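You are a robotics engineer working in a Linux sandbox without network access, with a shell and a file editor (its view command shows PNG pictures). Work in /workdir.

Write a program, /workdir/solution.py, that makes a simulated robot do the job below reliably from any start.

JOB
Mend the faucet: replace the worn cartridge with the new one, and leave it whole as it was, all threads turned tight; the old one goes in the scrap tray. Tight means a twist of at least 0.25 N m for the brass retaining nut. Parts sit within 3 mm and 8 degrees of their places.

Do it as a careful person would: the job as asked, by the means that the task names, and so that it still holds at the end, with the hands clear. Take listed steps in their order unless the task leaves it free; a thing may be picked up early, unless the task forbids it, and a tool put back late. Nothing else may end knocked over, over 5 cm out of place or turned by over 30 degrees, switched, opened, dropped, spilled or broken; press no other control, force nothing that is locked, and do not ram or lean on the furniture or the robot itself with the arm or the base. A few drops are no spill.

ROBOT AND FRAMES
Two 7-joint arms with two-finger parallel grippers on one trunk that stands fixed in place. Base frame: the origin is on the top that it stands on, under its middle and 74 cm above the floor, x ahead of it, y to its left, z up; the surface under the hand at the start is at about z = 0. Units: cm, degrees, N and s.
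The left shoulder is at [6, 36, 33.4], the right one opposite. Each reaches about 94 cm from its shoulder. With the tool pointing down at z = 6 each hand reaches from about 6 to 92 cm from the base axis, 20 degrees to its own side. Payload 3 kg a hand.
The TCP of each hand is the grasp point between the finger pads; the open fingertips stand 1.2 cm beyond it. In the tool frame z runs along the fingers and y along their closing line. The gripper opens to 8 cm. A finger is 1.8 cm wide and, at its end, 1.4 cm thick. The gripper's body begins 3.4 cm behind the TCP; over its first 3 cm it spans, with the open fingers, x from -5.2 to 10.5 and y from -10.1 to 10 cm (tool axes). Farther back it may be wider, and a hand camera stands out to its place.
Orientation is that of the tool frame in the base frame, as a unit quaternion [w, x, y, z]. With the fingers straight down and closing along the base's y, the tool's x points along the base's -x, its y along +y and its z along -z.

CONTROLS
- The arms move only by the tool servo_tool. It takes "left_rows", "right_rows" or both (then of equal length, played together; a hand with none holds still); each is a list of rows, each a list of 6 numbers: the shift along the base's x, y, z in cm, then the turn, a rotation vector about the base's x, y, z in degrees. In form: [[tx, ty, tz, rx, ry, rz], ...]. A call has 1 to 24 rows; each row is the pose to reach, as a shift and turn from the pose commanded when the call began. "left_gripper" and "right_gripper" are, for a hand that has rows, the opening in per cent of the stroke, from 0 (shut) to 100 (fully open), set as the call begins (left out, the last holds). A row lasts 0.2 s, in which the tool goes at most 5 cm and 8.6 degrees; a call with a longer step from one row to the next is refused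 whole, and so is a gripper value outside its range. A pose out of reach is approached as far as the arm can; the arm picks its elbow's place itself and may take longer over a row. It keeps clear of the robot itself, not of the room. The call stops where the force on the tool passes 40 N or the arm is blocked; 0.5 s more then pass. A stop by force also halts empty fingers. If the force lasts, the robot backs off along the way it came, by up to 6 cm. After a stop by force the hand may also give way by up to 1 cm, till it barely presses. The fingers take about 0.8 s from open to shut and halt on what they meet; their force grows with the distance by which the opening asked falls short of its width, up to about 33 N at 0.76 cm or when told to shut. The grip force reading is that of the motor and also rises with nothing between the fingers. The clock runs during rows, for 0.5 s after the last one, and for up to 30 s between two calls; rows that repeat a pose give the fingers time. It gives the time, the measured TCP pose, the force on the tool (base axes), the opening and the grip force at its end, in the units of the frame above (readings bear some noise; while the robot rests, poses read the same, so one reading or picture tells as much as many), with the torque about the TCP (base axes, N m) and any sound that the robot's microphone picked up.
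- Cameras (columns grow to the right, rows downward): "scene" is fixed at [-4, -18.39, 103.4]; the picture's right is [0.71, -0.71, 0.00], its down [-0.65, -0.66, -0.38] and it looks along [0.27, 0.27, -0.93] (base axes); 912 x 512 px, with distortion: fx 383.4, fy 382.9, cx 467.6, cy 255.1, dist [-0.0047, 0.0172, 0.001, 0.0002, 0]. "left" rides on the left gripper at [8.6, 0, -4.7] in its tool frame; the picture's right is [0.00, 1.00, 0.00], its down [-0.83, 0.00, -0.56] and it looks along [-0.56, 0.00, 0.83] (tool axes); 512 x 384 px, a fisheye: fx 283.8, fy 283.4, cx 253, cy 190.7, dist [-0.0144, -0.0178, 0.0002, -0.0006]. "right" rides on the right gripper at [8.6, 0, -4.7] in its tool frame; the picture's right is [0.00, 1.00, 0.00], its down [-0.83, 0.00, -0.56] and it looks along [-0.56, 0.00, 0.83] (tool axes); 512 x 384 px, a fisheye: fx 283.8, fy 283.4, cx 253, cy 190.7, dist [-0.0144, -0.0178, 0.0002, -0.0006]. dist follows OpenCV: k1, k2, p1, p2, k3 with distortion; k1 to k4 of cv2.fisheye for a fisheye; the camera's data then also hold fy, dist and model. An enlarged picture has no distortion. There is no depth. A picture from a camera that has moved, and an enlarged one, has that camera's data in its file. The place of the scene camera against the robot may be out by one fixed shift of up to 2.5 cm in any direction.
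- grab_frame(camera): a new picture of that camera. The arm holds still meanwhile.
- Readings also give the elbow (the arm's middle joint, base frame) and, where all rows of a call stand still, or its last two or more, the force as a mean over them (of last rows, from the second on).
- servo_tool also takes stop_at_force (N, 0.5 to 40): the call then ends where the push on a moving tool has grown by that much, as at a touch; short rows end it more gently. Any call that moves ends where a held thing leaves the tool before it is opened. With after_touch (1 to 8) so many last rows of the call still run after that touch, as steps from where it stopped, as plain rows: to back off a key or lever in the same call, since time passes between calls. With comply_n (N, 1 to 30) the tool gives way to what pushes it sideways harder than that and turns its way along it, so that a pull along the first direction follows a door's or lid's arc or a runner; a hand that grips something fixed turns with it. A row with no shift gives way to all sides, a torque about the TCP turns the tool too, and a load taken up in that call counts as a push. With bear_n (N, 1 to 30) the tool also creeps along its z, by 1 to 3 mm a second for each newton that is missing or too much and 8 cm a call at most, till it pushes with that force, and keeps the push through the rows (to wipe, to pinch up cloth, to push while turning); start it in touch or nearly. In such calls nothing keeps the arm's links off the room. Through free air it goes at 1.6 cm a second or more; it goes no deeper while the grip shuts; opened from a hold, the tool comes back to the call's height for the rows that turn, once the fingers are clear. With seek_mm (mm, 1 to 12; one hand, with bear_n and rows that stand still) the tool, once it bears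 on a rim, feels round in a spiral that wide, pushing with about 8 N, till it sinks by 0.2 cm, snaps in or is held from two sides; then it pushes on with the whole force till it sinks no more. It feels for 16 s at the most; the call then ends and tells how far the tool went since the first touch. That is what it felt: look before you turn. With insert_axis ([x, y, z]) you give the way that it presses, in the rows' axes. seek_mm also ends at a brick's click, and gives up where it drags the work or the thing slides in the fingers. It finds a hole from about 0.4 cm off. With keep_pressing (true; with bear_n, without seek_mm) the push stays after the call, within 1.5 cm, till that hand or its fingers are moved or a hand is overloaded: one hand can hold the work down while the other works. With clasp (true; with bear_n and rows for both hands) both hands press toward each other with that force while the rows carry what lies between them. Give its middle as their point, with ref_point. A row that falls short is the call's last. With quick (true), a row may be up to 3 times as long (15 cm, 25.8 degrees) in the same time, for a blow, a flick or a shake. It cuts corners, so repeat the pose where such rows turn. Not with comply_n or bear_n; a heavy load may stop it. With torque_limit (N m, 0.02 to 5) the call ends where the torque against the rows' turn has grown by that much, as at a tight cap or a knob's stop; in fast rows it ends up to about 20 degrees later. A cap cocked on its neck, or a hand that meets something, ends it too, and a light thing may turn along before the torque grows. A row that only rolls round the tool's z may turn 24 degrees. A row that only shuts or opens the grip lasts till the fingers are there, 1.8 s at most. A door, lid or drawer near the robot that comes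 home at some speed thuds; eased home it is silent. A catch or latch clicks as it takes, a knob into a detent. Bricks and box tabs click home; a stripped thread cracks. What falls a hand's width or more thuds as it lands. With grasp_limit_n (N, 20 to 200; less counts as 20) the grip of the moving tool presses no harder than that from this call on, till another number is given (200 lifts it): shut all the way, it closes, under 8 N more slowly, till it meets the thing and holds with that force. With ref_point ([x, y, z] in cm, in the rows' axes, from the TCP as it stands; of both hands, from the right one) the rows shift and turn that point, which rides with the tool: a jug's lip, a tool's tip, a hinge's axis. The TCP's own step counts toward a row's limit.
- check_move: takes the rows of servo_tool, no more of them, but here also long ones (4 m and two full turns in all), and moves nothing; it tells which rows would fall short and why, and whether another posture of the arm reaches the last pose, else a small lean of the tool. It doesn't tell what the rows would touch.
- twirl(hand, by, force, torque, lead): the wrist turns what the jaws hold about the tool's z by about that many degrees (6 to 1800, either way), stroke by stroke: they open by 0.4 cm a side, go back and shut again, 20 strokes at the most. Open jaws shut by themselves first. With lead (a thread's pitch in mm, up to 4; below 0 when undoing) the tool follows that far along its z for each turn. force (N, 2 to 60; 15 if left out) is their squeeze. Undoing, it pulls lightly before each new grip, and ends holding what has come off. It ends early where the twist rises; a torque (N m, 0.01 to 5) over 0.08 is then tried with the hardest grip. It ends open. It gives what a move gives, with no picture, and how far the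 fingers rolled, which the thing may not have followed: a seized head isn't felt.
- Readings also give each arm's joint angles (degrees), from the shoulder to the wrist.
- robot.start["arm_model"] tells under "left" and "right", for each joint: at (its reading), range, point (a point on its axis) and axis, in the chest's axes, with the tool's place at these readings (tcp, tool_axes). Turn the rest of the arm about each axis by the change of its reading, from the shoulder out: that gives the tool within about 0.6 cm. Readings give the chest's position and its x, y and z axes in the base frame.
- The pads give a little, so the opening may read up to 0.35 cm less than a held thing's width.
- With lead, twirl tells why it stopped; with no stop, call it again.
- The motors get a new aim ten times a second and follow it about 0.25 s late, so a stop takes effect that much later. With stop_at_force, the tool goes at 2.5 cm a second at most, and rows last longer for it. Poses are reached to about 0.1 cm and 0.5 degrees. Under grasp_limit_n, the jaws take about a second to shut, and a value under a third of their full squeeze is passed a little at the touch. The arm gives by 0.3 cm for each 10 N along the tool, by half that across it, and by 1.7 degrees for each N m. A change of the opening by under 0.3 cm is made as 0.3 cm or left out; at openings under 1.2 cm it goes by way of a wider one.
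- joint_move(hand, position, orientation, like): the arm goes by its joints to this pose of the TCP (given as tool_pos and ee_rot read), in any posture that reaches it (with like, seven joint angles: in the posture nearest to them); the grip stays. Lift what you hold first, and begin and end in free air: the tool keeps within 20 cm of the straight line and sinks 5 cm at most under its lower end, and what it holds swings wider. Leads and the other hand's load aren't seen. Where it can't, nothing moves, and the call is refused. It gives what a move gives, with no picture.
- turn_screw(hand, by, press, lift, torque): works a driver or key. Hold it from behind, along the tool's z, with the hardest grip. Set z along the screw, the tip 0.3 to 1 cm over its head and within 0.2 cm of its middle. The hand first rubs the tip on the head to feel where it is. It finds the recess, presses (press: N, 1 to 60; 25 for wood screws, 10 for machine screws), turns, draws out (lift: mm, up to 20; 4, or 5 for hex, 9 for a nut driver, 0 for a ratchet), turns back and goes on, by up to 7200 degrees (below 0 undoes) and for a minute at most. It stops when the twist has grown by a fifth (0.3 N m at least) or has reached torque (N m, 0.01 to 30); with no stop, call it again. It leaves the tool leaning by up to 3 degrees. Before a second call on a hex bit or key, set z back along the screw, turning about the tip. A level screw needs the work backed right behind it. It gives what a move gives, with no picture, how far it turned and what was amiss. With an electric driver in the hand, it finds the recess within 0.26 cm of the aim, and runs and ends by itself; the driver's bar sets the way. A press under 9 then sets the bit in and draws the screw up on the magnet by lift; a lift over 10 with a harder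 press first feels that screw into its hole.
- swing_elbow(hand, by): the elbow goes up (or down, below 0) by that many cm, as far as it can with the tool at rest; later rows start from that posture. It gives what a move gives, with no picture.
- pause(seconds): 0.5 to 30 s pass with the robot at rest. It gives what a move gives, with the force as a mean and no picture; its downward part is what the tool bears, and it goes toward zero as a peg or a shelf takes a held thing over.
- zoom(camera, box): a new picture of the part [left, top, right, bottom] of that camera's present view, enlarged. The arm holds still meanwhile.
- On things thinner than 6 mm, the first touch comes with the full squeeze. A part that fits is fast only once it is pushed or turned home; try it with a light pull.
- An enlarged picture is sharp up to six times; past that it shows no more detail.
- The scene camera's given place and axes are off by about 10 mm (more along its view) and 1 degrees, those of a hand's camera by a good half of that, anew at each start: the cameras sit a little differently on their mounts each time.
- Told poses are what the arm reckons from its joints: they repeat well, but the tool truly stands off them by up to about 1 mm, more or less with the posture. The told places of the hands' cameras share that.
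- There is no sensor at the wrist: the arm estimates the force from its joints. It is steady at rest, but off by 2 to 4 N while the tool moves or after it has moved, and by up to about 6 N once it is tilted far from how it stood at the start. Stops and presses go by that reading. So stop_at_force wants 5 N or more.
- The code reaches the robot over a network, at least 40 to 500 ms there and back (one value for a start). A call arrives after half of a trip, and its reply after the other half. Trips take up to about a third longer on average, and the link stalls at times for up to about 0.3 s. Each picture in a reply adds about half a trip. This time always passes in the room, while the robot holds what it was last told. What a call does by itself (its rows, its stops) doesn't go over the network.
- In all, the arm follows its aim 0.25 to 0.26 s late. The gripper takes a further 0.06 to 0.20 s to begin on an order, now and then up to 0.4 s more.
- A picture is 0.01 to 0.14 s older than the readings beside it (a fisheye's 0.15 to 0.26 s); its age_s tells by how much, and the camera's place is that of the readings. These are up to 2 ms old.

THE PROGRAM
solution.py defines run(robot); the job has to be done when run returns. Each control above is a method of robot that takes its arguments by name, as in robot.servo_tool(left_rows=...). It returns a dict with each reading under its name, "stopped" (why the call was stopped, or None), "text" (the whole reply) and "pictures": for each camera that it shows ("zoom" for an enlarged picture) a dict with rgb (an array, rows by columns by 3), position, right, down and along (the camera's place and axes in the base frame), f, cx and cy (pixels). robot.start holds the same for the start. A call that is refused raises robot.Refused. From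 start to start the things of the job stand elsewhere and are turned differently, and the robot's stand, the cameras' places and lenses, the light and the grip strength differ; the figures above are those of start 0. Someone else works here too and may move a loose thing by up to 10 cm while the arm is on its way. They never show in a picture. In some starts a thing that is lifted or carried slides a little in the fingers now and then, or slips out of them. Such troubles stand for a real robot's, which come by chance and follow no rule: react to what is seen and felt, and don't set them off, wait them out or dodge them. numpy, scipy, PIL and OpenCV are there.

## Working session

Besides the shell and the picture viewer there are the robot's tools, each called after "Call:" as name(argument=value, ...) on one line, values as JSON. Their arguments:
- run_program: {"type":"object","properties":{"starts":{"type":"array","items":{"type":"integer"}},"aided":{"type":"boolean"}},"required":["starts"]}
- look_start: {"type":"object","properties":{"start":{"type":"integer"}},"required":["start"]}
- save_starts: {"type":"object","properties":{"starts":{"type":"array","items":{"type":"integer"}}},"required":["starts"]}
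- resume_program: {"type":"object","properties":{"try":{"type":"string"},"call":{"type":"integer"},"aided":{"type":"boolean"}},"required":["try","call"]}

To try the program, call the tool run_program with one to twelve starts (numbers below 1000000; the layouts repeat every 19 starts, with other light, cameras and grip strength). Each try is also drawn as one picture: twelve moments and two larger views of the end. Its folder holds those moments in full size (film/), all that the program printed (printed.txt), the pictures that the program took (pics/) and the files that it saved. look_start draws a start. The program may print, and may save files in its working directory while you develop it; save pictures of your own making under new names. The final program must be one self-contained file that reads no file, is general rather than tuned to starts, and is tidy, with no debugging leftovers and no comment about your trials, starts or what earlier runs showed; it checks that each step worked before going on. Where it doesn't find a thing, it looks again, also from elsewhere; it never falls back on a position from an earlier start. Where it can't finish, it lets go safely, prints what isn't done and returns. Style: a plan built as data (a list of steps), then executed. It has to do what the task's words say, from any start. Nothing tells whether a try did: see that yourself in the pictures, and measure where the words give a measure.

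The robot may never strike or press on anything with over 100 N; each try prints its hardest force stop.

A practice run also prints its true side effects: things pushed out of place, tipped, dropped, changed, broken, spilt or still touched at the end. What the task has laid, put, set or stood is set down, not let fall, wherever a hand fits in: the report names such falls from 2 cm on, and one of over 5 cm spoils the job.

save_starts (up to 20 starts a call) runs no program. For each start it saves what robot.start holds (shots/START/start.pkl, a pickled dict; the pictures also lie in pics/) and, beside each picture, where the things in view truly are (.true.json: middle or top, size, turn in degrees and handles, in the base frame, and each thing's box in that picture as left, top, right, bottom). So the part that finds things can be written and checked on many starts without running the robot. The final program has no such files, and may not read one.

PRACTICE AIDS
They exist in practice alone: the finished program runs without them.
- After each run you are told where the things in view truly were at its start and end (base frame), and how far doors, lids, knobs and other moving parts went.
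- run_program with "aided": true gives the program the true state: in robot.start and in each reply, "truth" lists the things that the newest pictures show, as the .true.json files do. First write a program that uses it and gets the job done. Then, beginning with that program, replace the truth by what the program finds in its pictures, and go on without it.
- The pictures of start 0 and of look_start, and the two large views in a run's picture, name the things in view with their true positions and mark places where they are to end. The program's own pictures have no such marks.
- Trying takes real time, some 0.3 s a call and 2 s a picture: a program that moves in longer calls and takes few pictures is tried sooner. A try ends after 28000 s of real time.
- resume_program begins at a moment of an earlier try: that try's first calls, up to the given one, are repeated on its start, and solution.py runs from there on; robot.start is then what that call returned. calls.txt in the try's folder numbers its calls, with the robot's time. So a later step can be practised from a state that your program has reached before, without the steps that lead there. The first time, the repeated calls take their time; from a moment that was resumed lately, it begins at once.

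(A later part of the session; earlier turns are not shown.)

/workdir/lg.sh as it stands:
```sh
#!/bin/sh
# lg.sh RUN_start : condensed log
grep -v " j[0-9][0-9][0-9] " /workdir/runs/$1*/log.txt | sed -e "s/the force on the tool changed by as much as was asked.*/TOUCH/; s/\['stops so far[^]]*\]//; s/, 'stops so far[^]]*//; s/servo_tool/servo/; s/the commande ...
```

```bash
cd /workdir; cat f0.txt f1.txt | cut -c1-260
```

```text
FAIL 100 L5 141s 273 DROP lever [31.3 -6.7  1.9] lean 90; JAM dome 1.3; SLIDE nut -9 [-0.4  0.   0.3] => !! put on the lever: no hand can move the lever
FAIL 101 L6 242s 244 DROP ring [29.6  8.   0.5] lean 0; MOVED new cartridge [  9.6 -14.9   1.3]; DROP new cartridge [15.   5.1  1.3] lean 0 => !! put on the ring: no hand can move the ring
ok   102 L7 225s 235 SLIDE dome 12 [ 0.1  0.  -0.2]; SLIDE ring -15 [ 0.1  0.  -0.1]; DROP home new cartridge 
ok   103 L8 157s 241 SLIDE dome 17 [-0.1  0.  -0.1]; SLIDE dome -25 [ 0.1  0.  -0. ]; SLIDE nut 15 [-0.   0.   0.5] 
FAIL 104 L9 201s 295 SLIDE dome 24 [ 0.   0.  -0.1]; DROP nut [12.1 -1.4  2.5] lean 90 => !! put on the nut: no hand can move the nut
FAIL 105 L10 172s 206 DROP worn cartridge [15.4  0.9  1.8] lean 90 => !! put the worn cartridge in the tray: no hand can move the worn cartridge
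ok   106 L11 47s 252 DROP dome [31.3  3.3  1.6] lean 0; MOVED nut [ 46.5 -28.2   1.3] 
ok   107 L12 117s 301 MOVED new cartridge [  7.1 -19.2   1.3]; SLIDE dome 5 [0.1 0.  0.4]; DROP lever [ 21.5 -14.7   3.1] lean 0 
ok   108 L13 185s 274 SLIDE ring -1 [-0.1  0.   0.4]; SLIDE new cartridge 7 [-0.1  0.  -0.2]; JAM ring 1.5 
ok   109 L14 101s 265 JAM nut 1.3; MOVED new cartridge [30.7  5.9  1.3]; MOVED new cartridge [27.1  8.5  1.3] 
FAIL 110 L15 173s 235 MOVED new cartridge [24.2 -4.2  1.3] => !! put in the new cartridge: the new cartridge isn't where it was
ok   111 L16 131s 322 SLIDE new cartridge 12 [-0.3  0.   0.4]; SLIDE nut -23 [-0.   0.  -0.1]; DROP lever [ 40.5 -20.6   1.1] lean 180 
ok   112 L17 107s 281 DROP lever [20.9  0.9  1.1] lean 0; DROP home worn cartridge; SLIDE worn cartridge 9 [0.1 0.  0.1] 
ok   113 L18 107s 297 DROP lever [ 30.3 -29.8   1.1] lean 180; SLIDE nut 19 [-0.4  0.   0.3]; MOVED lever [ 41.3 -31.8   1.1] 
ok   114 L0 172s 300 DROP nut [18.1 10.4  1.2] lean 0; SLIDE new cartridge 22 [-0.3  0.  -0.2]; DROP ring [25.2  4.9  2.5] lean 0 
FAIL 115 L1 900s 23 SLIDE lever -19 [0.1 0.  0. ] => ut, keepdims)
  File "/workdir/fuzz.py", line 158, in bell
    def bell(*a): raise TimeoutError()
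                  ^^^^^^^^^^^^^^^^^^^^
TimeoutError

ok   116 L2 49s 240 JAM nut 1.4; SLIDE ring 3 [ 0.3  0.  -0.2]; JAM worn cartridge 0.9 
ok   117 L3 73s 275 SLIDE dome 11 [-0.4  0.   0.3]; MOVED new cartridge [ 17.6 -18.1   1.3]; MOVED new cartridge [ 19.5 -15.3   1.3] 
ok   118 L4 69s 246 SLIDE ring -12 [0.1 0.  0.5]; SLIDE ring 25 [-0.1  0.   0.4]; MOVED nut [ 44.9 -32.8   1.2] 
ok   119 L5 73s 235 JAM lever 1.0; SLIDE nut 1 [-0.4  0.   0.1]; SLIDE new cartridge -10 [-0.1  0.   0.5] 
ok   120 L6 70s 264 JAM ring 0.9; SLIDE nut 18 [-0.3  0.  -0.3]; MOVED dome [ 46.  -21.7   1.6] 
ok   121 L7 64s 256 SLIDE lever 14 [0.2 0.  0.5]; SLIDE ring -12 [0.4 0.  0.3]; MOVED nut [ 31.  -28.7   1.3] 
ok   122 L8 60s 262 DROP new cartridge [ 12.8 -18.4   1.3] lean 0 
FAIL 123 L9 600s 1206 DROP dome [ 45.1 -27.5   1.6] lean 0; DROP nut [15.   1.1  1.2] lean 0; DROP ring [ 30.4 -34.2   1.8] lean 90 => !! put on the ring: the ring doesn't come to stand where it should
FAIL 124 L10 770s 66 SLIDE nut -15 [0.3 0.  0.4] => !! take off the ring: the left arm finds no way back
ok   125 L11 41s 242 SLIDE dome 8 [ 0.3  0.  -0.1]; DROP dome [30.7  6.6  1.5] lean 0; DROP nut [ 40.7 -25.7   1.3] lean 0 
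ok   126 L12 75s 256 DROP home worn cartridge 
ok   127 L13 73s 299 DROP lever [ 37.9 -24.8   1.1] lean 180; DROP ring [24.6 17.   0.5] lean 0; MOVED ring [32.1 14.6  0.5] 
FAIL 128 L14 255s 281 SLIDE lever 4 [0.4 0.  0.4]; DROP dome [15.7 -5.7  1.5] lean 0; DROP ring [ 49.2 -17.2   0.5] lean 0 => !! snap on the dome: no hand can move the dome
ok   129 L15 122s 341 MOVED new cartridge [ 25.  -11.4   1.3]; SLIDE lever 4 [0.4 0.  0. ] 
ok   130 L16 84s 276 JAM lever 0.8; SLIDE nut -10 [ 0.3  0.  -0.1]; MOVED ring [ 43.7 -28.8   0.5] 
ok   131 L17 53s 234 SLIDE dome 7 [0.3 0.  0.4] 
FAIL 132 L18 135s 274 MOVED nut [ 48.5 -26.2   1.3]; DROP dome [25.7 -6.5  3. ] lean 90 => !! snap on the dome: no hand can move the dome
ok   133 L0 72s 239  
FAIL 134 L1 126s 199 DROP nut [ 19.8 -25.7   2.5] lean 90 => !! put on the nut: no hand can move the nut
ok   135 L2 59s 259 DROP nut [40.1 30.4  1.2] lean 0; SLIDE dome 24 [ 0.2  0.  -0.2] 
ok   136 L3 78s 280 SLIDE worn cartridge 5 [-0.4  0.   0.3]; SLIDE new cartridge 8 [-0.2  0.  -0.2]; MOVED nut [ 18.2 -29.2   1.3] 
ok   137 L4 63s 234 SLIDE dome -25 [ 0.5  0.  -0.2]; SLIDE ring 15 [-0.1  0.   0.4]; SLIDE worn cartridge -21 [-0.4  0.  -0.3] 
ok   138 L5 80s 258 SLIDE dome 22 [0.4 0.  0.5]; JAM ring 1.0; DROP new cartridge [ 14.9 -16.9   1.3] lean 0 
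ok   139 L6 74s 242 SLIDE dome 20 [-0.5  0.   0.5]; SLIDE nut -22 [0.3 0.  0.1]; SLIDE ring -11 [-0.2  0.   0.3] 
ok   140 L7 71s 261 DROP dome [31.7  3.5  3. ] lean 90; SLIDE ring -16 [-0.5  0.   0.5]; FALL dome 3.0 
ok   141 L8 50s 253 SLIDE dome 9 [0.4 0.  0.1]; SLIDE new cartridge 6 [-0.1  0.  -0.2]; MOVED ring [ 49.6 -32.1   0.5] 
FAIL 142 L9 518s 1176 SLIDE dome 17 [0.4 0.  0.4]; SLIDE new cartridge 7 [-0.3  0.   0.1]; DROP ring [ 23.2 -22.8   1.8] lean 90 => !! put on the ring: the fingers didn't close on the ring
ok   143 L10 110s 326 SLIDE dome 2 [0.5 0.  0. ]; DROP nut [10.2  6.   1.2] lean 0; SLIDE worn cartridge 18 [-0.   0.   0.1] 
ok   144 L11 54s 254 SLIDE nut -15 [-0.2  0.   0.3]; MOVED new cartridge [13.1  3.3  1.3]; SLIDE new cartridge 25 [ 0.5  0.  -0.1] 
ok   145 L12 50s 237 SLIDE ring -20 [-0.1  0.   0.3]; SLIDE dome 4 [-0.2  0.  -0.1]; JAM lever 0.5 
ok   146 L13 55s 241 JAM ring 0.7; SLIDE ring 12 [ 0.5  0.  -0.2]; SLIDE ring -22 [-0.1  0.   0.3] 
ok   147 L14 47s 259 DROP lever [ 42.1 -12.8   1.1] lean 0; DROP home dome; JAM dome 1.2 
FAIL 148 L15 121s 248 DROP nut [30.9  9.1  1.3] lean 180; SLIDE worn cartridge -14 [-0.1  0.   0.4]; SLIDE worn cartridge -4 [-0.   0.  -0.1] => !! put in the new cartridge: the new cartridge isn't where it was
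ok   149 L16 79s 281 JAM dome 1.2; SLIDE new cartridge 2 [ 0.1  0.  -0.2]; DROP ring [ 44.6 -30.2   0.5] lean 0 
ok   150 L17 58s 247 MOVED lever [35.6 20.   1.1] 
ok   151 L18 67s 304 DROP home dome; DROP nut [ 9.7 -1.8  1.3] lean 180; SLIDE worn cartridge -7 [ 0.3  0.  -0.2] 
ok   152 L0 72s 300 SLIDE new cartridge 9 [-0.   0.  -0.2]; DROP ring [ 20.2 -19.9   0.5] lean 0; JAM dome 1.0 
ok   153 L1 78s 256 JAM lever 1.5; SLIDE worn cartridge -6 [-0.3  0.  -0.1]; MOVED dome [ 36.7 -30.9   1.6] 
ok   154 L2 64s 235 SLIDE nut 4 [0.3 0.  0. ]; JAM ring 0.8; SLIDE worn cartridge 17 [-0.3  0.  -0.2] 
FAIL 155 L3 155s 263 DROP ring [14.  -6.8  1.8] lean 90; SLIDE worn cartridge 21 [-0.3  0.   0.5]; MOVED ring [14.1 -2.5  1.8] => !! put on the ring: no hand can move the ring
ok   156 L4 56s 232 SLIDE ring -20 [-0.2  0.   0.5]; SLIDE worn cartridge 21 [ 0.5  0.  -0.3]; SLIDE dome 7 [-0.   0.   0.3] 
ok   157 L5 61s 237 JAM nut 0.8; JAM new cartridge 1.5; SLIDE ring 12 [-0.5  0.   0.2] 
ok   158 L6 69s 239 SLIDE lever 13 [-0.4  0.  -0.1]; SLIDE ring 19 [0.2 0.  0.2]; SLIDE worn cartridge -17 [ 0.   0.  -0.2] 
ok   159 L7 145s 288 SLIDE nut -11 [-0.4  0.  -0.2]; SLIDE ring -9 [0.2 0.  0.3]; DROP dome [ 45.  -44.5   3. ] lean 90 
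FAIL 160 L8 100s 314 DROP lever [30.5  5.2  1.9] lean 90; SLIDE worn cartridge -21 [-0.2  0.   0.2]; JAM dome 0.4 => !! put on the lever: no hand can move the lever
ok   161 L9 76s 283 JAM worn cartridge 1.2; DROP ring [ 32.5 -28.1   0.5] lean 0; JAM nut 1.5 
FAIL 162 L10 825s 66 SLIDE lever 5 [-0.3  0.  -0.1]; SLIDE nut -16 [0.3 0.  0.3] => !! take off the ring: the left arm finds no way back
ok   163 L11 48s 235 SLIDE ring -8 [0.4 0.  0.2] 
ok   164 L12 55s 236 SLIDE lever -17 [ 0.4  0.  -0.3]; DROP dome [ 39.5 -18.    1.6] lean 0; SLIDE nut -3 [0.1 0.  0.1] 
ok   165 L13 64s 245 SLIDE ring -23 [ 0.2  0.  -0.1]; SLIDE nut -19 [-0.2  0.  -0.2] 
FAIL 166 L14 341s 305 DROP ring [10.8 -5.2  0.5] lean 0; DROP home worn cartridge; DROP new cartridge [17.7 10.   3.8] lean 90 => !! put on the ring: no hand can move the ring
FAIL 167 L15 375s 393 DROP worn cartridge [27.2 -1.7  1.8] lean 90 => !! put in the new cartridge: the new cartridge isn't where it was
ok   168 L16 164s 362 DROP dome [13.8 -9.8  3. ] lean 90; DROP nut [ 42.5 -36.3   1.3] lean 0; JAM worn cartridge 1.1 
ok   169 L17 52s 234 SLIDE worn cartridge 9 [-0.   0.   0.2]; SLIDE new cartridge 12 [ 0.4  0.  -0.2]; SLIDE dome 12 [0.1 0.  0.5] 
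ok   170 L18 72s 298 DROP nut [ 47.5 -21.9   1.2] lean 0; DROP nut [31.3 -1.4  1.3] lean 0; SLIDE nut 3 [-0.1  0.  -0.3] 
ok   171 L0 43s 256 DROP nut [31.   1.8  1.2] lean 0; DROP worn cartridge [22.8 19.2  1.7] lean 0; SLIDE new cartridge -14 [0.1 0.  0.1] 
ok   172 L1 71s 258 SLIDE lever -5 [ 0.2  0.  -0.1]; JAM nut 0.4; MOVED ring [56.4 36.5  0.5] 
ok   173 L2 79s 347 MOVED new cartridge [ 3.7 -8.2  1.3]; DROP dome [30.8 -4.3  3. ] lean 90 
ok   174 L3 68s 346 SLIDE nut 15 [-0.2  0.  -0.3]; JAM dome 1.0; DROP lever [13.3 -3.   1.1] lean 0 
ok   175 L4 86s 305 DROP lever [22.4 -5.3  3.1] lean 0; SLIDE dome 22 [0.  0.  0.1]; MOVED lever [14.9 -7.8  1.1] 
ok   176 L5 42s 242 JAM dome 0.6; DROP ring [14.4  1.6  0.5] lean 0; SLIDE worn cartridge 14 [0.4 0.  0.3] 
ok   177 L6 59s 316 SLIDE lever -3 [-0.4  0.  -0. ]; SLIDE nut 8 [0.  0.  0.5]; DROP new cartridge [ 12.7 -16.4   1.8] lean 90 
ok   178 L7 50s 237 SLIDE ring -12 [0.4 0.  0. ] 
ok   179 L8 47s 239 SLIDE nut 21 [-0.4  0.   0.5]; JAM ring 0.7; SLIDE worn cartridge -12 [ 0.1  0.  -0.2] 
ok   180 L9 62s 310 DROP dome [ 45.3 -27.2   1.6] lean 0; DROP nut [14.6  6.3  1.2] lean 0; DROP nut [ 36.3 -26.3   1.2] lean 180 
FAIL 181 L10 101s 193 DROP ring [21.3 -5.3  3.8] lean 90; DROP worn cartridge [25.  21.4  2.2] lean 90 => !! put on the ring: no hand can move the ring
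ok   182 L11 41s 236 JAM dome 0.4; SLIDE dome 23 [0.2 0.  0.1]; SLIDE nut 7 [ 0.2  0.  -0.1] 
ok   183 L12 56s 234 SLIDE worn cartridge 14 [-0.4  0.   0.2]; SLIDE new cartridge -5 [-0.5  0.   0.1]; SLIDE ring -24 [ 0.3  0.  -0. ] 
ok   184 L13 108s 304 SLIDE dome -17 [-0.1  0.   0.4]; DROP nut [ 43.3 -35.8   1.3] lean 180; MOVED new cartridge [ 8.1 -4.6  1.3] 
ok   185 L14 58s 250 DROP nut [ 49.7 -18.3   1.2] lean 0; MOVED nut [ 59.3 -17.4   1.2]; SLIDE nut -14 [-0.5  0.  -0.1] 
FAIL 186 L15 133s 241 SLIDE worn cartridge -8 [ 0.5  0.  -0.2] => !! put in the new cartridge: the new cartridge isn't where it was
ok   187 L16 96s 261 SLIDE lever 9 [-0.   0.   0.4]; SLIDE dome 7 [-0.1  0.  -0.1] 
ok   188 L17 60s 262 MOVED new cartridge [32.6  1.1  1.3]; MOVED new cartridge [28.6  0.   1.3]; SLIDE new cartridge -23 [-0.4  0.   0.1] 
ok   189 L18 48s 241 JAM lever 0.5; SLIDE dome 8 [-0.1  0.  -0.3]; SLIDE dome -3 [0.2 0.  0.4] 
ok   190 L0 86s 275 MOVED new cartridge [  4.2 -18.9   1.3]; MOVED ring [ 21.3 -25.2   0.5]; SLIDE ring -18 [-0.2  0.  -0.2] 
FAIL 191 L1 528s 178 SLIDE ring -7 [ 0.4  0.  -0.3]; MOVED new cartridge [ 23.2 -15.6   1.3] => !! put in the new cartridge: no hand can move the new cartridge
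ok   192 L2 46s 240 SLIDE nut -24 [0.1 0.  0.2] 
ok   193 L3 44s 270 SLIDE lever 2 [-0.   0.   0.1]; SLIDE worn cartridge -21 [ 0.1  0.  -0.2]; DROP new cartridge [20.1 -5.3  3.3] lean 0 
ok   194 L4 72s 583 DROP lever [ 48.8 -20.2   1.9] lean 90; MOVED lever [ 53.1 -28.    1.9]; DROP lever [ 56.7 -27.1   1.1] lean 0 
FAIL 195 L5 181s 223 DROP nut [30.2  7.6  2.5] lean 90; JAM worn cartridge 1.2; DROP ring [ 26.5 -11.    0.5] lean 0 => !! put on the ring: no hand can move the ring
ok   196 L6 51s 247 JAM lever 0.4; DROP nut [14.9 18.   1.2] lean 0; SLIDE worn cartridge -1 [-0.4  0.   0.4] 
ok   197 L7 52s 250 DROP lever [ 30.2 -34.9   1.1] lean 0; DROP ring [50.5 29.6  0.5] lean 0 
ok   198 L8 45s 258 SLIDE dome 13 [0.  0.  0.1]; SLIDE ring 18 [ 0.1  0.  -0.2]; DROP ring [ 52.9 -33.4   0.5] lean 0 
ok   199 L9 68s 316 SLIDE dome -19 [-0.2  0.   0.5]; DROP nut [26.9 10.1  1.3] lean 180; MOVED lever [ 44.3 -14.5   1.1] 
ok   200 L10 128s 376 DROP lever [ 29.  -34.6   1.9] lean 90; SLIDE worn cartridge -7 [0.4 0.  0.2]; SLIDE nut 5 [-0.   0.  -0.2] 
FAIL 201 L11 874s 1218 DROP ring [30.   2.2  1.8] lean 90; MOVED ring [36.4 -1.9  1.8]; SLIDE ring 12 [ 0.2  0.  -0.3] => !! put on the ring: the ring isn't in its seat
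ok   202 L12 48s 256 DROP nut [ 35.6 -32.8   1.2] lean 0; MOVED lever [ 51.  -28.5   1.1] 
FAIL 203 L13 586s 278 DROP dome [8.6 2.  1.6] lean 180; JAM worn cartridge 1.5 => !! snap on the dome: no hand can move the dome
ok   204 L14 53s 237 SLIDE lever -15 [-0.4  0.  -0.1]; JAM ring 1.4; SLIDE ring 17 [0.5 0.  0.3] 
FAIL 205 L15 139s 251 DROP ring [29.4 13.7  1.8] lean 90; JAM worn cartridge 0.3; DROP worn cartridge [24.9 30.   1.7] lean 0 => !! put in the new cartridge: the new cartridge isn't where it was
ok   206 L16 333s 455 JAM new cartridge 0.6; DROP new cartridge [21.4 -9.5  1.8] lean 90; MOVED new cartridge [  7.6 -21.1   1.8] 
ok   207 L17 173s 319 MOVED ring [ 38.3 -44.7   0.5]; MOVED ring [ 33.6 -34.6   0.5]; MOVED nut [32.5 10.3  1.2] 
ok   208 L18 55s 243 JAM ring 0.4; JAM dome 0.6; SLIDE dome -25 [0.5 0.  0. ] 
ok   209 L0 60s 264 DROP lever [14.1  5.8  1.1] lean 0; SLIDE nut 11 [-0.   0.   0.5]; SLIDE new cartridge 7 [-0.  0. -0.] 
ok   210 L1 62s 240 SLIDE lever 3 [-0.1  0.   0.1]; JAM worn cartridge 1.2; SLIDE lever -17 [0.1 0.  0.5] 
ok   211 L2 44s 239 SLIDE ring -4 [0.4 0.  0.1]; SLIDE ring 1 [0.2 0.  0.4]; SLIDE nut 13 [-0.3  0.   0.2] 
ok   212 L3 50s 237 SLIDE nut -21 [-0.4  0.  -0. ]; SLIDE nut -3 [0.4 0.  0.4] 
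ok   213 L4 52s 253 SLIDE lever 24 [ 0.3  0.  -0.1]; SLIDE nut 13 [ 0.2  0.  -0.1]; MOVED new cartridge [ 12.7 -13.2   1.3] 
ok   214 L5 55s 236 SLIDE nut 12 [-0.   0.  -0.2]; SLIDE lever -24 [-0.   0.  -0.1] 
ok   215 L6 70s 278 DROP nut [ 38.8 -31.8   1.2] lean 0; MOVED lever [ 30.6 -23.6   1.1] 
ok   216 L7 61s 259 JAM dome 1.2; JAM worn cartridge 1.3; DROP new cartridge [ 15.5 -17.4   1.3] lean 0 
ok   217 L8 39s 239 SLIDE dome -19 [ 0.1  0.  -0.2]; DROP ring [ 41.  -34.1   0.5] lean 0 
FAIL 218 L9 123s 319 DROP home dome; JAM nut 1.3; DROP ring [ 22.8 -11.2   1.8] lean 90 => !! put on the ring: the ring isn't where it was
FAIL 219 L10 109s 197 SLIDE nut 11 [0.4 0.  0.4]; DROP ring [28.3  0.2  1.8] lean 90 => !! put on the ring: no hand can move the ring
ok   220 L11 57s 257 JAM new cartridge 1.3; DROP dome [ 45.1 -25.    1.6] lean 0; SLIDE lever -4 [0.1 0.  0. ] 
ok   221 L12 55s 234 SLIDE ring -25 [0.3 0.  0.3]; SLIDE nut -17 [0.2 0.  0.1] 
ok   222 L13 91s 301 DROP nut [27.3  0.3  1.2] lean 0; JAM ring 1.2; JAM ring 1.1 
ok   223 L14 63s 255 DROP home dome; SLIDE dome -20 [0.3 0.  0.1]; JAM nut 0.4 
ok   224 L15 148s 348 SLIDE ring 0 [-0.2  0.   0.4]; DROP ring [ 40.5 -32.7   0.5] lean 0; MOVED new cartridge [34.5 -4.7  1.3] 
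FAIL 225 L16 156s 217 SLIDE dome 2 [ 0.1  0.  -0.2]; JAM nut 0.5; DROP ring [19.   9.4  3.8] lean 90 => !! put on the ring: no hand can move the ring
ok   226 L17 77s 237 SLIDE dome 18 [-0.2  0.   0.2]; DROP worn cartridge [21.7 10.   1.7] lean 0; SLIDE nut -9 [-0.   0.  -0.1] 
ok   227 L18 77s 281 JAM dome 0.5; DROP dome [ 42.5 -25.5   1.6] lean 180; JAM ring 0.4 
ok   228 L0 60s 313 SLIDE nut -11 [-0.1  0.  -0.3]; DROP nut [ 30.2 -34.3   2.5] lean 90; DROP nut [ 41.7 -41.9   1.2] lean 0 
ok   229 L1 70s 267 DROP nut [ 29.6 -49.2   1.2] lean 0; DROP ring [ 50.1 -37.2   0.5] lean 0; SLIDE dome -8 [0.5 0.  0.4] 
FAIL 230 L2 98s 205 SLIDE dome -6 [-0.1  0.  -0.1]; SLIDE nut 11 [0.5 0.  0. ]; DROP ring [14.1 -0.3  1.8] lean 90 => !! put on the ring: no hand can move the ring
ok   231 L3 93s 310 DROP nut [30.6 -2.6  1.3] lean 180; SLIDE ring 13 [0.  0.  0.1]; JAM worn cartridge 1.4 
ok   232 L4 53s 267 SLIDE worn cartridge 1 [0.  0.  0.3]; MOVED ring [ 56.8 -32.8   0.5]; MOVED ring [ 59.4 -29.6   0.5] 
ok   233 L5 63s 279 DROP home dome; SLIDE ring 8 [-0.3  0.   0.4]; DROP new cartridge [ 14.1 -17.2   1.3] lean 0 
ok   234 L6 112s 498 JAM ring 0.7; SLIDE ring -10 [ 0.3  0.  -0.2]; DROP lever [ 37.8 -22.1   1.9] lean 90 
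ok   235 L7 101s 328 DROP dome [13.4 -3.2  3. ] lean 90; JAM ring 1.4; DROP ring [43.8 33.4  0.5] lean 0 
ok   236 L8 51s 240 SLIDE lever 6 [ 0.1  0.  -0.2]; SLIDE dome -15 [-0.2  0.   0.1]; SLIDE nut 21 [-0.3  0.   0.4] 
ok   237 L9 66s 235  
FAIL 238 L10 588s 1298 SLIDE ring 10 [-0.3  0.   0.2]; SLIDE new cartridge -17 [-0.3  0.   0.3]; DROP ring [53.9 32.3  1.8] lean 90 => !! put on the ring: the ring isn't in its seat
ok   239 L11 54s 269 JAM ring 1.1; DROP ring [ 39.9 -35.6   0.5] lean 0; MOVED nut [ 35.2 -42.3   1.3] 
ok   240 L12 68s 234 JAM nut 1.2; SLIDE ring -15 [0.5 0.  0.2]; SLIDE nut -17 [-0.3  0.  -0. ] 
ok   241 L13 62s 242 SLIDE nut 10 [0.3 0.  0.1]; SLIDE worn cartridge -1 [0.1 0.  0.4]; SLIDE worn cartridge -23 [0.3 0.  0. ] 
ok   242 L14 67s 288 JAM dome 0.6; JAM new cartridge 1.1; MOVED new cartridge [ 56.  -29.7   1.3] 
FAIL 243 L15 129s 243  => !! put in the new cartridge: the new cartridge isn't where it was
ok   244 L16 98s 302 JAM lever 0.8; JAM new cartridge 1.0; SLIDE ring 0 [0.1 0.  0.4] 
ok   245 L17 61s 252 DROP home dome; SLIDE dome 12 [ 0.5  0.  -0. ] 
ok   246 L18 71s 290 SLIDE dome -23 [-0.2  0.  -0.1]; DROP nut [14.1  0.2  1.3] lean 180; SLIDE nut -4 [0.2 0.  0.4] 
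ok   247 L0 155s 299 JAM nut 0.8; DROP home worn cartridge; MOVED new cartridge [  9.6 -23.7   1.3] 
FAIL 248 L1 330s 177 SLIDE ring 24 [-0.1  0.  -0.3]; DROP ring [20.2 -4.7  2.5] lean 0 => !! put on the ring: no hand can move the ring
ok   249 L2 119s 319 DROP lever [24.5 -1.   3.1] lean 0; DROP nut [10.1 -8.1  2.5] lean 90; SLIDE new cartridge -11 [ 0.2  0.  -0.2]; FALL nut 2.5 
ok   250 L3 60s 259 SLIDE lever 16 [-0.3  0.   0.1]; DROP home dome; SLIDE ring -1 [0.  0.  0.3] 
ok   251 L4 48s 232  
ok   252 L5 126s 411 DROP new cartridge [ 13.7 -17.7   1.8] lean 90; DROP new cartridge [ 53.  -30.7   1.3] lean 0; DROP nut [9.5 4.2 1.3] lean 180 
ok   253 L6 407s 771 SLIDE lever 11 [ 0.2  0.  -0.1]; JAM worn cartridge 1.4; DROP dome [ 47.5 -34.5   3. ] lean 90 
ok   254 L7 70s 271 DROP worn cartridge [21.5 21.5  2.2] lean 90; MOVED ring [41.1 34.   0.5]; MOVED ring [35.9 30.1  0.5] 
ok   255 L8 46s 239 SLIDE ring -24 [-0.3  0.   0.5]; SLIDE ring -7 [-0.3  0.   0.2]; SLIDE nut 3 [ 0.  0. -0.] 
FAIL 256 L9 127s 233 SLIDE dome -24 [0.1 0.  0.1]; DROP nut [14.2 -0.3  1.2] lean 0 => !! put on the nut: no hand can move the nut
ok   257 L10 86s 316 SLIDE ring 14 [0.2 0.  0.3]; SLIDE worn cartridge 17 [-0.2  0.  -0. ]; DROP dome [31.   7.9  1.6] lean 180 
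ok   258 L11 99s 282 JAM dome 0.8; SLIDE nut 8 [ 0.4  0.  -0.2]; MOVED new cartridge [ 5.9 -4.5  1.3] 
ok   259 L12 46s 255 SLIDE dome -21 [0.3 0.  0.2]; SLIDE nut -11 [ 0.3  0.  -0. ]; DROP ring [35.9 -7.3  0.5] lean 0 
ok   260 L13 60s 241 SLIDE new cartridge -2 [-0.5  0.  -0.3]; SLIDE ring -15 [0.4 0.  0.4]; SLIDE nut -7 [0.1 0.  0.5] 
ok   261 L14 146s 314 DROP worn cartridge [24.  -3.5  1.3] lean 0; MOVED dome [ 30.7 -24.4   1.6]; SLIDE dome 18 [ 0.1  0.  -0.1] 
FAIL 262 L15 145s 242 SLIDE worn cartridge 13 [-0.4  0.   0.3] => !! put in the new cartridge: the new cartridge isn't where it was
ok   263 L16 112s 278 DROP home dome; SLIDE nut -3 [0.  0.  0.1]; SLIDE nut -23 [0.1 0.  0.4] 
FAIL 264 L17 98s 284 DROP lever [14.9 -4.6  1.9] lean 90; SLIDE dome 14 [-0.4  0.  -0.3]; JAM ring 1.3 => !! put on the lever: no hand can move the lever
ok   265 L18 62s 241 JAM nut 1.2 
ok   266 L0 77s 245 SLIDE dome 14 [-0.2  0.   0.4]; JAM dome 1.0; JAM worn cartridge 1.4 
FAIL 267 L1 900s 389 DROP lever [15.2 -5.1  3.1] lean 0; SLIDE dome 2 [-0.4  0.   0.1]; DROP nut [ 36.6 -37.3   2.5] lean 90; FALL nut 2.5 => ~~~~~~~^^^^^^
  File "/workdir/fuzz.py", line 158, in bell
    def bell(*a): raise TimeoutError()
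                  ^^^^^^^^^^^^^^^^^^^^
TimeoutError

ok   268 L2 56s 235 JAM dome 1.2; SLIDE nut 10 [ 0.4  0.  -0.1] 
ok   269 L3 67s 274 JAM new cartridge 1.4; SLIDE nut 8 [-0.2  0.  -0.1]; SLIDE dome 25 [0.3 0.  0.5] 
ok   270 L4 54s 232 SLIDE worn cartridge -3 [-0.4  0.   0.4] 
ok   271 L5 55s 270 SLIDE lever 1 [0.2 0.  0.1]; DROP dome [ 30.6 -35.2   3. ] lean 90; SLIDE worn cartridge -20 [ 0.4  0.  -0.3] 
ok   272 L6 362s 775 JAM new cartridge 1.0; MOVED new cartridge [ 16.7 -19.8   1.3]; MOVED nut [ 32.9 -28.7   1.3] 
ok   273 L7 71s 261 SLIDE dome 24 [0.1 0.  0.5]; DROP ring [39.5 26.6  0.5] lean 0; SLIDE ring 13 [-0.3  0.  -0.1] 
ok   274 L8 48s 240 SLIDE lever 18 [ 0.1  0.  -0.2]; JAM ring 0.6; SLIDE worn cartridge -22 [-0.2  0.   0.3] 
ok   275 L9 56s 265 DROP lever [31.  -5.2  1.1] lean 0; JAM ring 0.4; JAM new cartridge 0.8 
ok   276 L10 62s 239 SLIDE nut -7 [-0.4  0.  -0. ]; SLIDE ring -21 [-0.   0.   0.2]; SLIDE ring 24 [ 0.2  0.  -0.2] 
ok   277 L11 66s 279 DROP lever [30.1 -9.5  1.1] lean 0; SLIDE ring 0 [-0.4  0.  -0.1]; MOVED nut [ 37.9 -21.4   1.2] 
ok   278 L12 65s 275 DROP dome [ 46.4 -21.6   1.6] lean 0; JAM ring 1.1; MOVED lever [ 48.  -18.3   1.1] 
ok   279 L13 66s 245 SLIDE lever 4 [-0.   0.   0.5]; SLIDE lever -3 [0.2 0.  0.2]; JAM ring 1.2 
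ok   280 L14 46s 235 JAM lever 0.7; SLIDE nut 22 [-0.1  0.   0.3]; SLIDE ring -19 [0.  0.  0.1] 
FAIL 281 L15 123s 242 SLIDE dome -18 [-0.1  0.   0.2]; JAM dome 0.8; DROP dome [ 42.3 -20.8   3. ] lean 90 => !! put in the new cartridge: the new cartridge isn't where it was
ok   282 L16 115s 283 SLIDE nut -4 [-0.3  0.  -0.2]; DROP new cartridge [ 12.2 -17.3   1.3] lean 0; MOVED nut [ 56.9 -23.2   1.2] 
ok   283 L17 73s 284 DROP lever [ 15.4 -12.    1.1] lean 0; SLIDE ring -13 [-0.3  0.   0.2]; SLIDE dome 20 [-0.2  0.   0.2] 
ok   284 L18 64s 298 SLIDE nut 2 [0.3 0.  0.4]; SLIDE new cartridge 14 [ 0.2  0.  -0.1]; DROP lever [ 30.7 -30.1   1.1] lean 180 
ok   285 L0 48s 285 DROP lever [35.2  1.6  1.1] lean 180; SLIDE nut -9 [-0.3  0.  -0.3]; SLIDE worn cartridge -24 [0.5 0.  0.3] 
ok   286 L1 91s 354 DROP dome [25.7 -2.   3. ] lean 90; DROP nut [26.9  4.5  1.3] lean 180; SLIDE worn cartridge -9 [0.2 0.  0. ] 
ok   287 L2 68s 280 DROP home dome; SLIDE nut 9 [-0.4  0.   0.3]; DROP worn cartridge [29.7 14.   1.3] lean 0 
ok   288 L3 41s 239 JAM nut 0.7; SLIDE ring -11 [-0.   0.   0.3]; SLIDE worn cartridge 0 [-0.4  0.  -0.1] 
FAIL 289 L4 550s 1066 SLIDE lever 24 [0.4 0.  0.3]; DROP ring [ 52.2 -27.4   1.8] lean 90; MOVED ring [ 49.3 -35.9   1.8] => !! put on the ring: the ring isn't in its seat
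ok   290 L5 89s 330 SLIDE dome -13 [ 0.4  0.  -0.1]; SLIDE worn cartridge 16 [0.4 0.  0.4]; DROP nut [20.2 10.1  2.5] lean 90 
FAIL 291 L6 197s 308 DROP lever [30.6 10.8  1.1] lean 0; DROP dome [13.  13.   1.6] lean 0; SLIDE ring -6 [0.5 0.  0.2] => !! put on the lever: no hand can move the lever
ok   292 L7 118s 234 SLIDE nut -17 [-0.   0.   0.5]; SLIDE nut 3 [0.4 0.  0.3]; SLIDE ring 15 [-0.1  0.  -0. ] 
ok   293 L8 81s 286 JAM ring 0.7; DROP worn cartridge [30.  12.3  1.3] lean 0; MOVED worn cartridge [30.2  6.6  1.3] 
ok   294 L9 60s 252 SLIDE nut -1 [-0.1  0.   0.2]; SLIDE worn cartridge 23 [0.  0.  0.3]; MOVED nut [ 38.2 -37.4   1.3] 
ok   295 L10 78s 239 SLIDE lever 17 [-0.1  0.   0.5]; SLIDE dome -24 [0.1 0.  0.1]; JAM nut 0.9 
FAIL 296 L11 176s 724 JAM nut 0.4; DROP ring [24.  -4.1  2.5] lean 0 => !! take off the ring: the ring is nowhere to be seen
ok   297 L12 61s 239 JAM lever 1.4; SLIDE nut 4 [0.3 0.  0.4]; DROP nut [ 42.5 -31.6   1.3] lean 0 
ok   298 L13 78s 311 DROP lever [ 37.  -20.4   1.9] lean 90; DROP nut [ 49.7 -28.    1.3] lean 0 
FAIL 299 L14 120s 197 JAM lever 1.5; DROP ring [24.3  9.1  1.8] lean 90; JAM new cartridge 1.3 => !! put on the ring: no hand can move the ring
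```

```bash
cd /workdir && for d in runs/045_start*; do echo $d $(tail -1 $d/log.txt) $(stat -c %y $d/log.txt | cut -c12-19); done; echo; cut -c1-170 runs/045_start96/log.txt | head -14; ls runs/045_start96/pics | head -30 | tr '\n' ' '; echo; ./lg.sh 045_start112 190 | sed -n '/STEP 7/,$p' | grep -v "servo " | head -60
```

```text
runs/045_start100 [446 1641s] end 23:03:27
runs/045_start101 [610 2078s] end 23:11:06
runs/045_start102 [532 1892s] end 23:08:04
runs/045_start104 [445 1615s] end 23:03:31
runs/045_start107 [567 1976s] end 23:08:40
runs/045_start109 [443 1612s] end 23:02:36
runs/045_start111 [488 1848s] end 23:06:58
runs/045_start112 [1286 3733s] end 23:38:21
runs/045_start130 [479 1815s] end 23:05:59
runs/045_start95 [447 1761s] end 23:05:25
runs/045_start96 [368 650s] end 22:47:22
runs/045_start98 [3251 13615s] end 02:22:40

[0 0s] STEP 0 make way
[4 5s] STEP 1 survey the bench
[13 142s]   j001 faucet: [16.85  0.19  0.  ] y-2.0 l0.4 sup 0.35 
[13 151s]   j002 tray: [17.17 19.38 -0.02] y1.7 l0.6 sup 0.46 
[13 160s]   j003 leaflet: [46.09  0.03  0.07] y-8.1 l1.8 sup 0.72 
[14 177s] STEP 2 calibrate the right camera
[58 235s] !! calibrate the right camera: the right camera doesn't see the dots of the lever
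[102 288s] !! calibrate the right camera: the right camera doesn't see the dots of the lever
[146 346s] !! calibrate the right camera: the right camera doesn't see the dots of the lever
[190 410s] !! calibrate the right camera: the right camera doesn't see the dots of the lever
[234 469s] !! calibrate the right camera: the right camera doesn't see the dots of the lever
[278 524s] !! calibrate the right camera: the right camera doesn't see the dots of the lever
[322 588s] !! calibrate the right camera: the right camera doesn't see the dots of the lever
[366 646s] !! calibrate the right camera: the right camera doesn't see the dots of the lever
000_left.json 000_left.png 000_right.json 000_right.png 000_scene.json 000_scene.png 008_right.json 008_right.png 012_right.json 012_right.png 016_right.json 016_right.png 022_right.json 022_right.png 027_zoom.json 027_zoom.png 031_zoom.json 031_zoom.png 036_zoom.json 036_zoom.png 040_zoom.json 040_zoom.png 045_zoom.json 045_zoom.png 049_zoom.json 049_zoom.png 054_zoom.json 054_zoom.png 059_zoom.json 059_zoom.png 
[163 551s] STEP 7 unscrew the nut
[165 554s]  plan nut (2 calls): left w5.15 pick [22.48 -9.94 12.2 ] y164 l0 -> [37.5 10.   2.2] y164 l0
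[175 674s]    twirl left p=[22.47, -9.99, 12.48] F=[0.5, -1.5, 2.1] Tz=0.09 w=6.63   ['fingers rolled: -720.0', 'strokes: 5']
[176 735s]    twirl left p=[22.48, -9.99, 13.13] F=[0.8, -0.5, 2.1] Tz=0.05 w=5.12 it has come off its thread and is still held  ['fingers rolled: -440.0', 'strokes: 3']
[183 754s]    joint_move left p=[21.87, -10.44, 26.22] F=[0.4, 0.3, 0.5] Tz=0.04 w=0.26 stopped (left hand): the held thing left the tool; the commanded pose is now the measured one thud 
[183 754s] !! unscrew the nut: the nut slipped
[200 787s]     REFUSED joint_move [ 12.5 -13.5  23.8] it found no way there; nothing moved
[209 812s] STEP 8 take off the ring
[211 818s]  plan ring (2 calls): left w3.6 pick [22.48 -9.94 12.52] y-91 l0 -> [37.5  10.    1.42] y-91 l0
[235 867s] STEP 9 put the worn cartridge in the tray
[243 913s]  plan worn cartridge (2 calls): right w1.0 pick [22.48 -9.94 14.85] y89 l22 -> [22.53 10.21  6.56] y89 l22
[271 965s] STEP 10 put in the new cartridge
[275 981s]  plan new cartridge (4 calls): left w1.0 pick [33.64 -5.46  6.1 ] y-161 l0 -> [22.48 -9.94 14.6 ] y-1 l0
[305 1052s] STEP 11 put on the ring
[307 1057s]  plan ring (2 calls): left w3.6 pick [37.45  9.93  1.43] y-16 l0 -> [22.48 -9.94 12.52] y-16 l0
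[338 1130s] STEP 12 put on the nut
[338 1130s]  plan nut (0 calls): None
[338 1132s]  plan nut (0 calls): None
[341 1173s]  plan nut (3 calls): left w5.15 pick [ 13.94 -15.81   1.5 ] y21 l7 -> [37.5 10.   1.5] y21 l7
[361 1220s]     REFUSED joint_move [40.   1.2 38. ] it found no way there; nothing moved
[396 1346s]  plan nut (0 calls): None
[398 1359s]  plan nut (2 calls): right w5.15 pick [ 40.11 -40.07   2.2 ] y119 l7 -> [27.5 30.   2.2] y119 l7
[420 1418s]  plan nut (0 calls): None
[422 1430s]  plan nut (2 calls): right w5.15 pick [27.66 30.08  2.21] y120 l0 -> [ 40.  -40.    2.2] y120 l0
[444 1482s]  plan nut (0 calls): None
[446 1494s]  plan nut (2 calls): right w5.15 pick [ 40.03 -40.     2.21] y90 l7 -> [27.5 30.   2.2] y90 l7
[469 1555s]  plan nut (0 calls): None
[471 1570s]  plan nut (2 calls): right w5.15 pick [27.59 29.97  2.2 ] y89 l0 -> [ 40.  -40.    2.2] y89 l0
[493 1629s] !! put on the nut: the nut isn't in its seat
[493 1630s]  plan nut (0 calls): None
[495 1647s]  plan nut (2 calls): right w5.15 pick [ 40.   -39.95   2.21] y59 l7 -> [27.5 30.   2.2] y59 l7
[517 1705s]  plan nut (0 calls): None
[519 1720s]  plan nut (2 calls): right w5.15 pick [27.54 30.05  2.21] y60 l0 -> [ 40.  -40.    2.2] y60 l0
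[529 1737s] !! put on the nut: the nut slipped
[544 1767s]  plan nut (0 calls): None
[546 1792s]  plan nut (2 calls): right w5.15 pick [30.58 34.95  2.2 ] y123 l0 -> [ 40.  -40.    2.2] y123 l0
[571 1855s]  plan nut (0 calls): None
[573 1866s]  plan nut (2 calls): right w5.15 pick [ 40.07 -39.99   2.21] y33 l7 -> [27.5 30.   2.2] y33 l7
[595 1921s]  plan nut (0 calls): None
[597 1934s]  plan nut (2 calls): right w5.15 pick [27.58 30.04  2.21] y33 l0 -> [ 40.  -40.    2.2] y33 l0
[622 1990s]  plan nut (0 calls): None
[624 1996s]  plan nut (2 calls): right w5.15 pick [ 40.02 -39.97   2.21] y3 l7 -> [27.5 30.   2.2] y3 l7
[647 2050s]  plan nut (0 calls): None
[649 2062s]  plan nut (2 calls): right w5.15 pick [27.55 30.08  2.21] y4 l0 -> [ 40.  -40.    2.2] y4 l0
[673 2108s] !! put on the nut: the nut isn't in its seat
[673 2109s]  plan nut (0 calls): None
[675 2115s]  plan nut (2 calls): right w5.15 pick [ 39.98 -40.05   2.21] y-25 l7 -> [27.5 30.   2.2] y20 l7
[698 2174s]  plan nut (0 calls): None
[700 2184s]  plan nut (2 calls): right w5.15 pick [27.53 30.    2.21] y171 l0 -> [ 40.  -40.    2.2] y126 l0
[724 2240s]  plan nut (0 calls): None
[726 2247s]  plan nut (2 calls): right w5.15 pick [ 39.99 -39.94   2.21] y156 l0 -> [27.5 30.   2.2] y156 l0
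[748 2294s]  plan nut (0 calls): None
[750 2306s]  plan nut (2 calls): right w5.15 pick [27.49 30.03  2.21] y-144 l0 -> [ 40.  -40.    2.2] y126 l0
[775 2371s]  plan nut (0 calls): None
[777 2381s]  plan nut (2 calls): right w5.15 pick [ 40.02 -39.99   2.21] y-54 l7 -> [27.5 30.   2.2] y-9 l7
[799 2445s] !! put on the nut: the nut isn't in its seat
[799 2446s]  plan nut (0 calls): None
[801 2457s]  plan nut (2 calls): right w5.15 pick [27.53 29.99  2.21] y-39 l0 -> [ 40.  -40.    2.2] y-39 l0
[823 2503s]  plan nut (0 calls): None
[825 2517s]  plan nut (2 calls): right w5.15 pick [ 40.02 -40.     2.21] y-99 l7 -> [27.5 30.   2.2] y-144 l7
```

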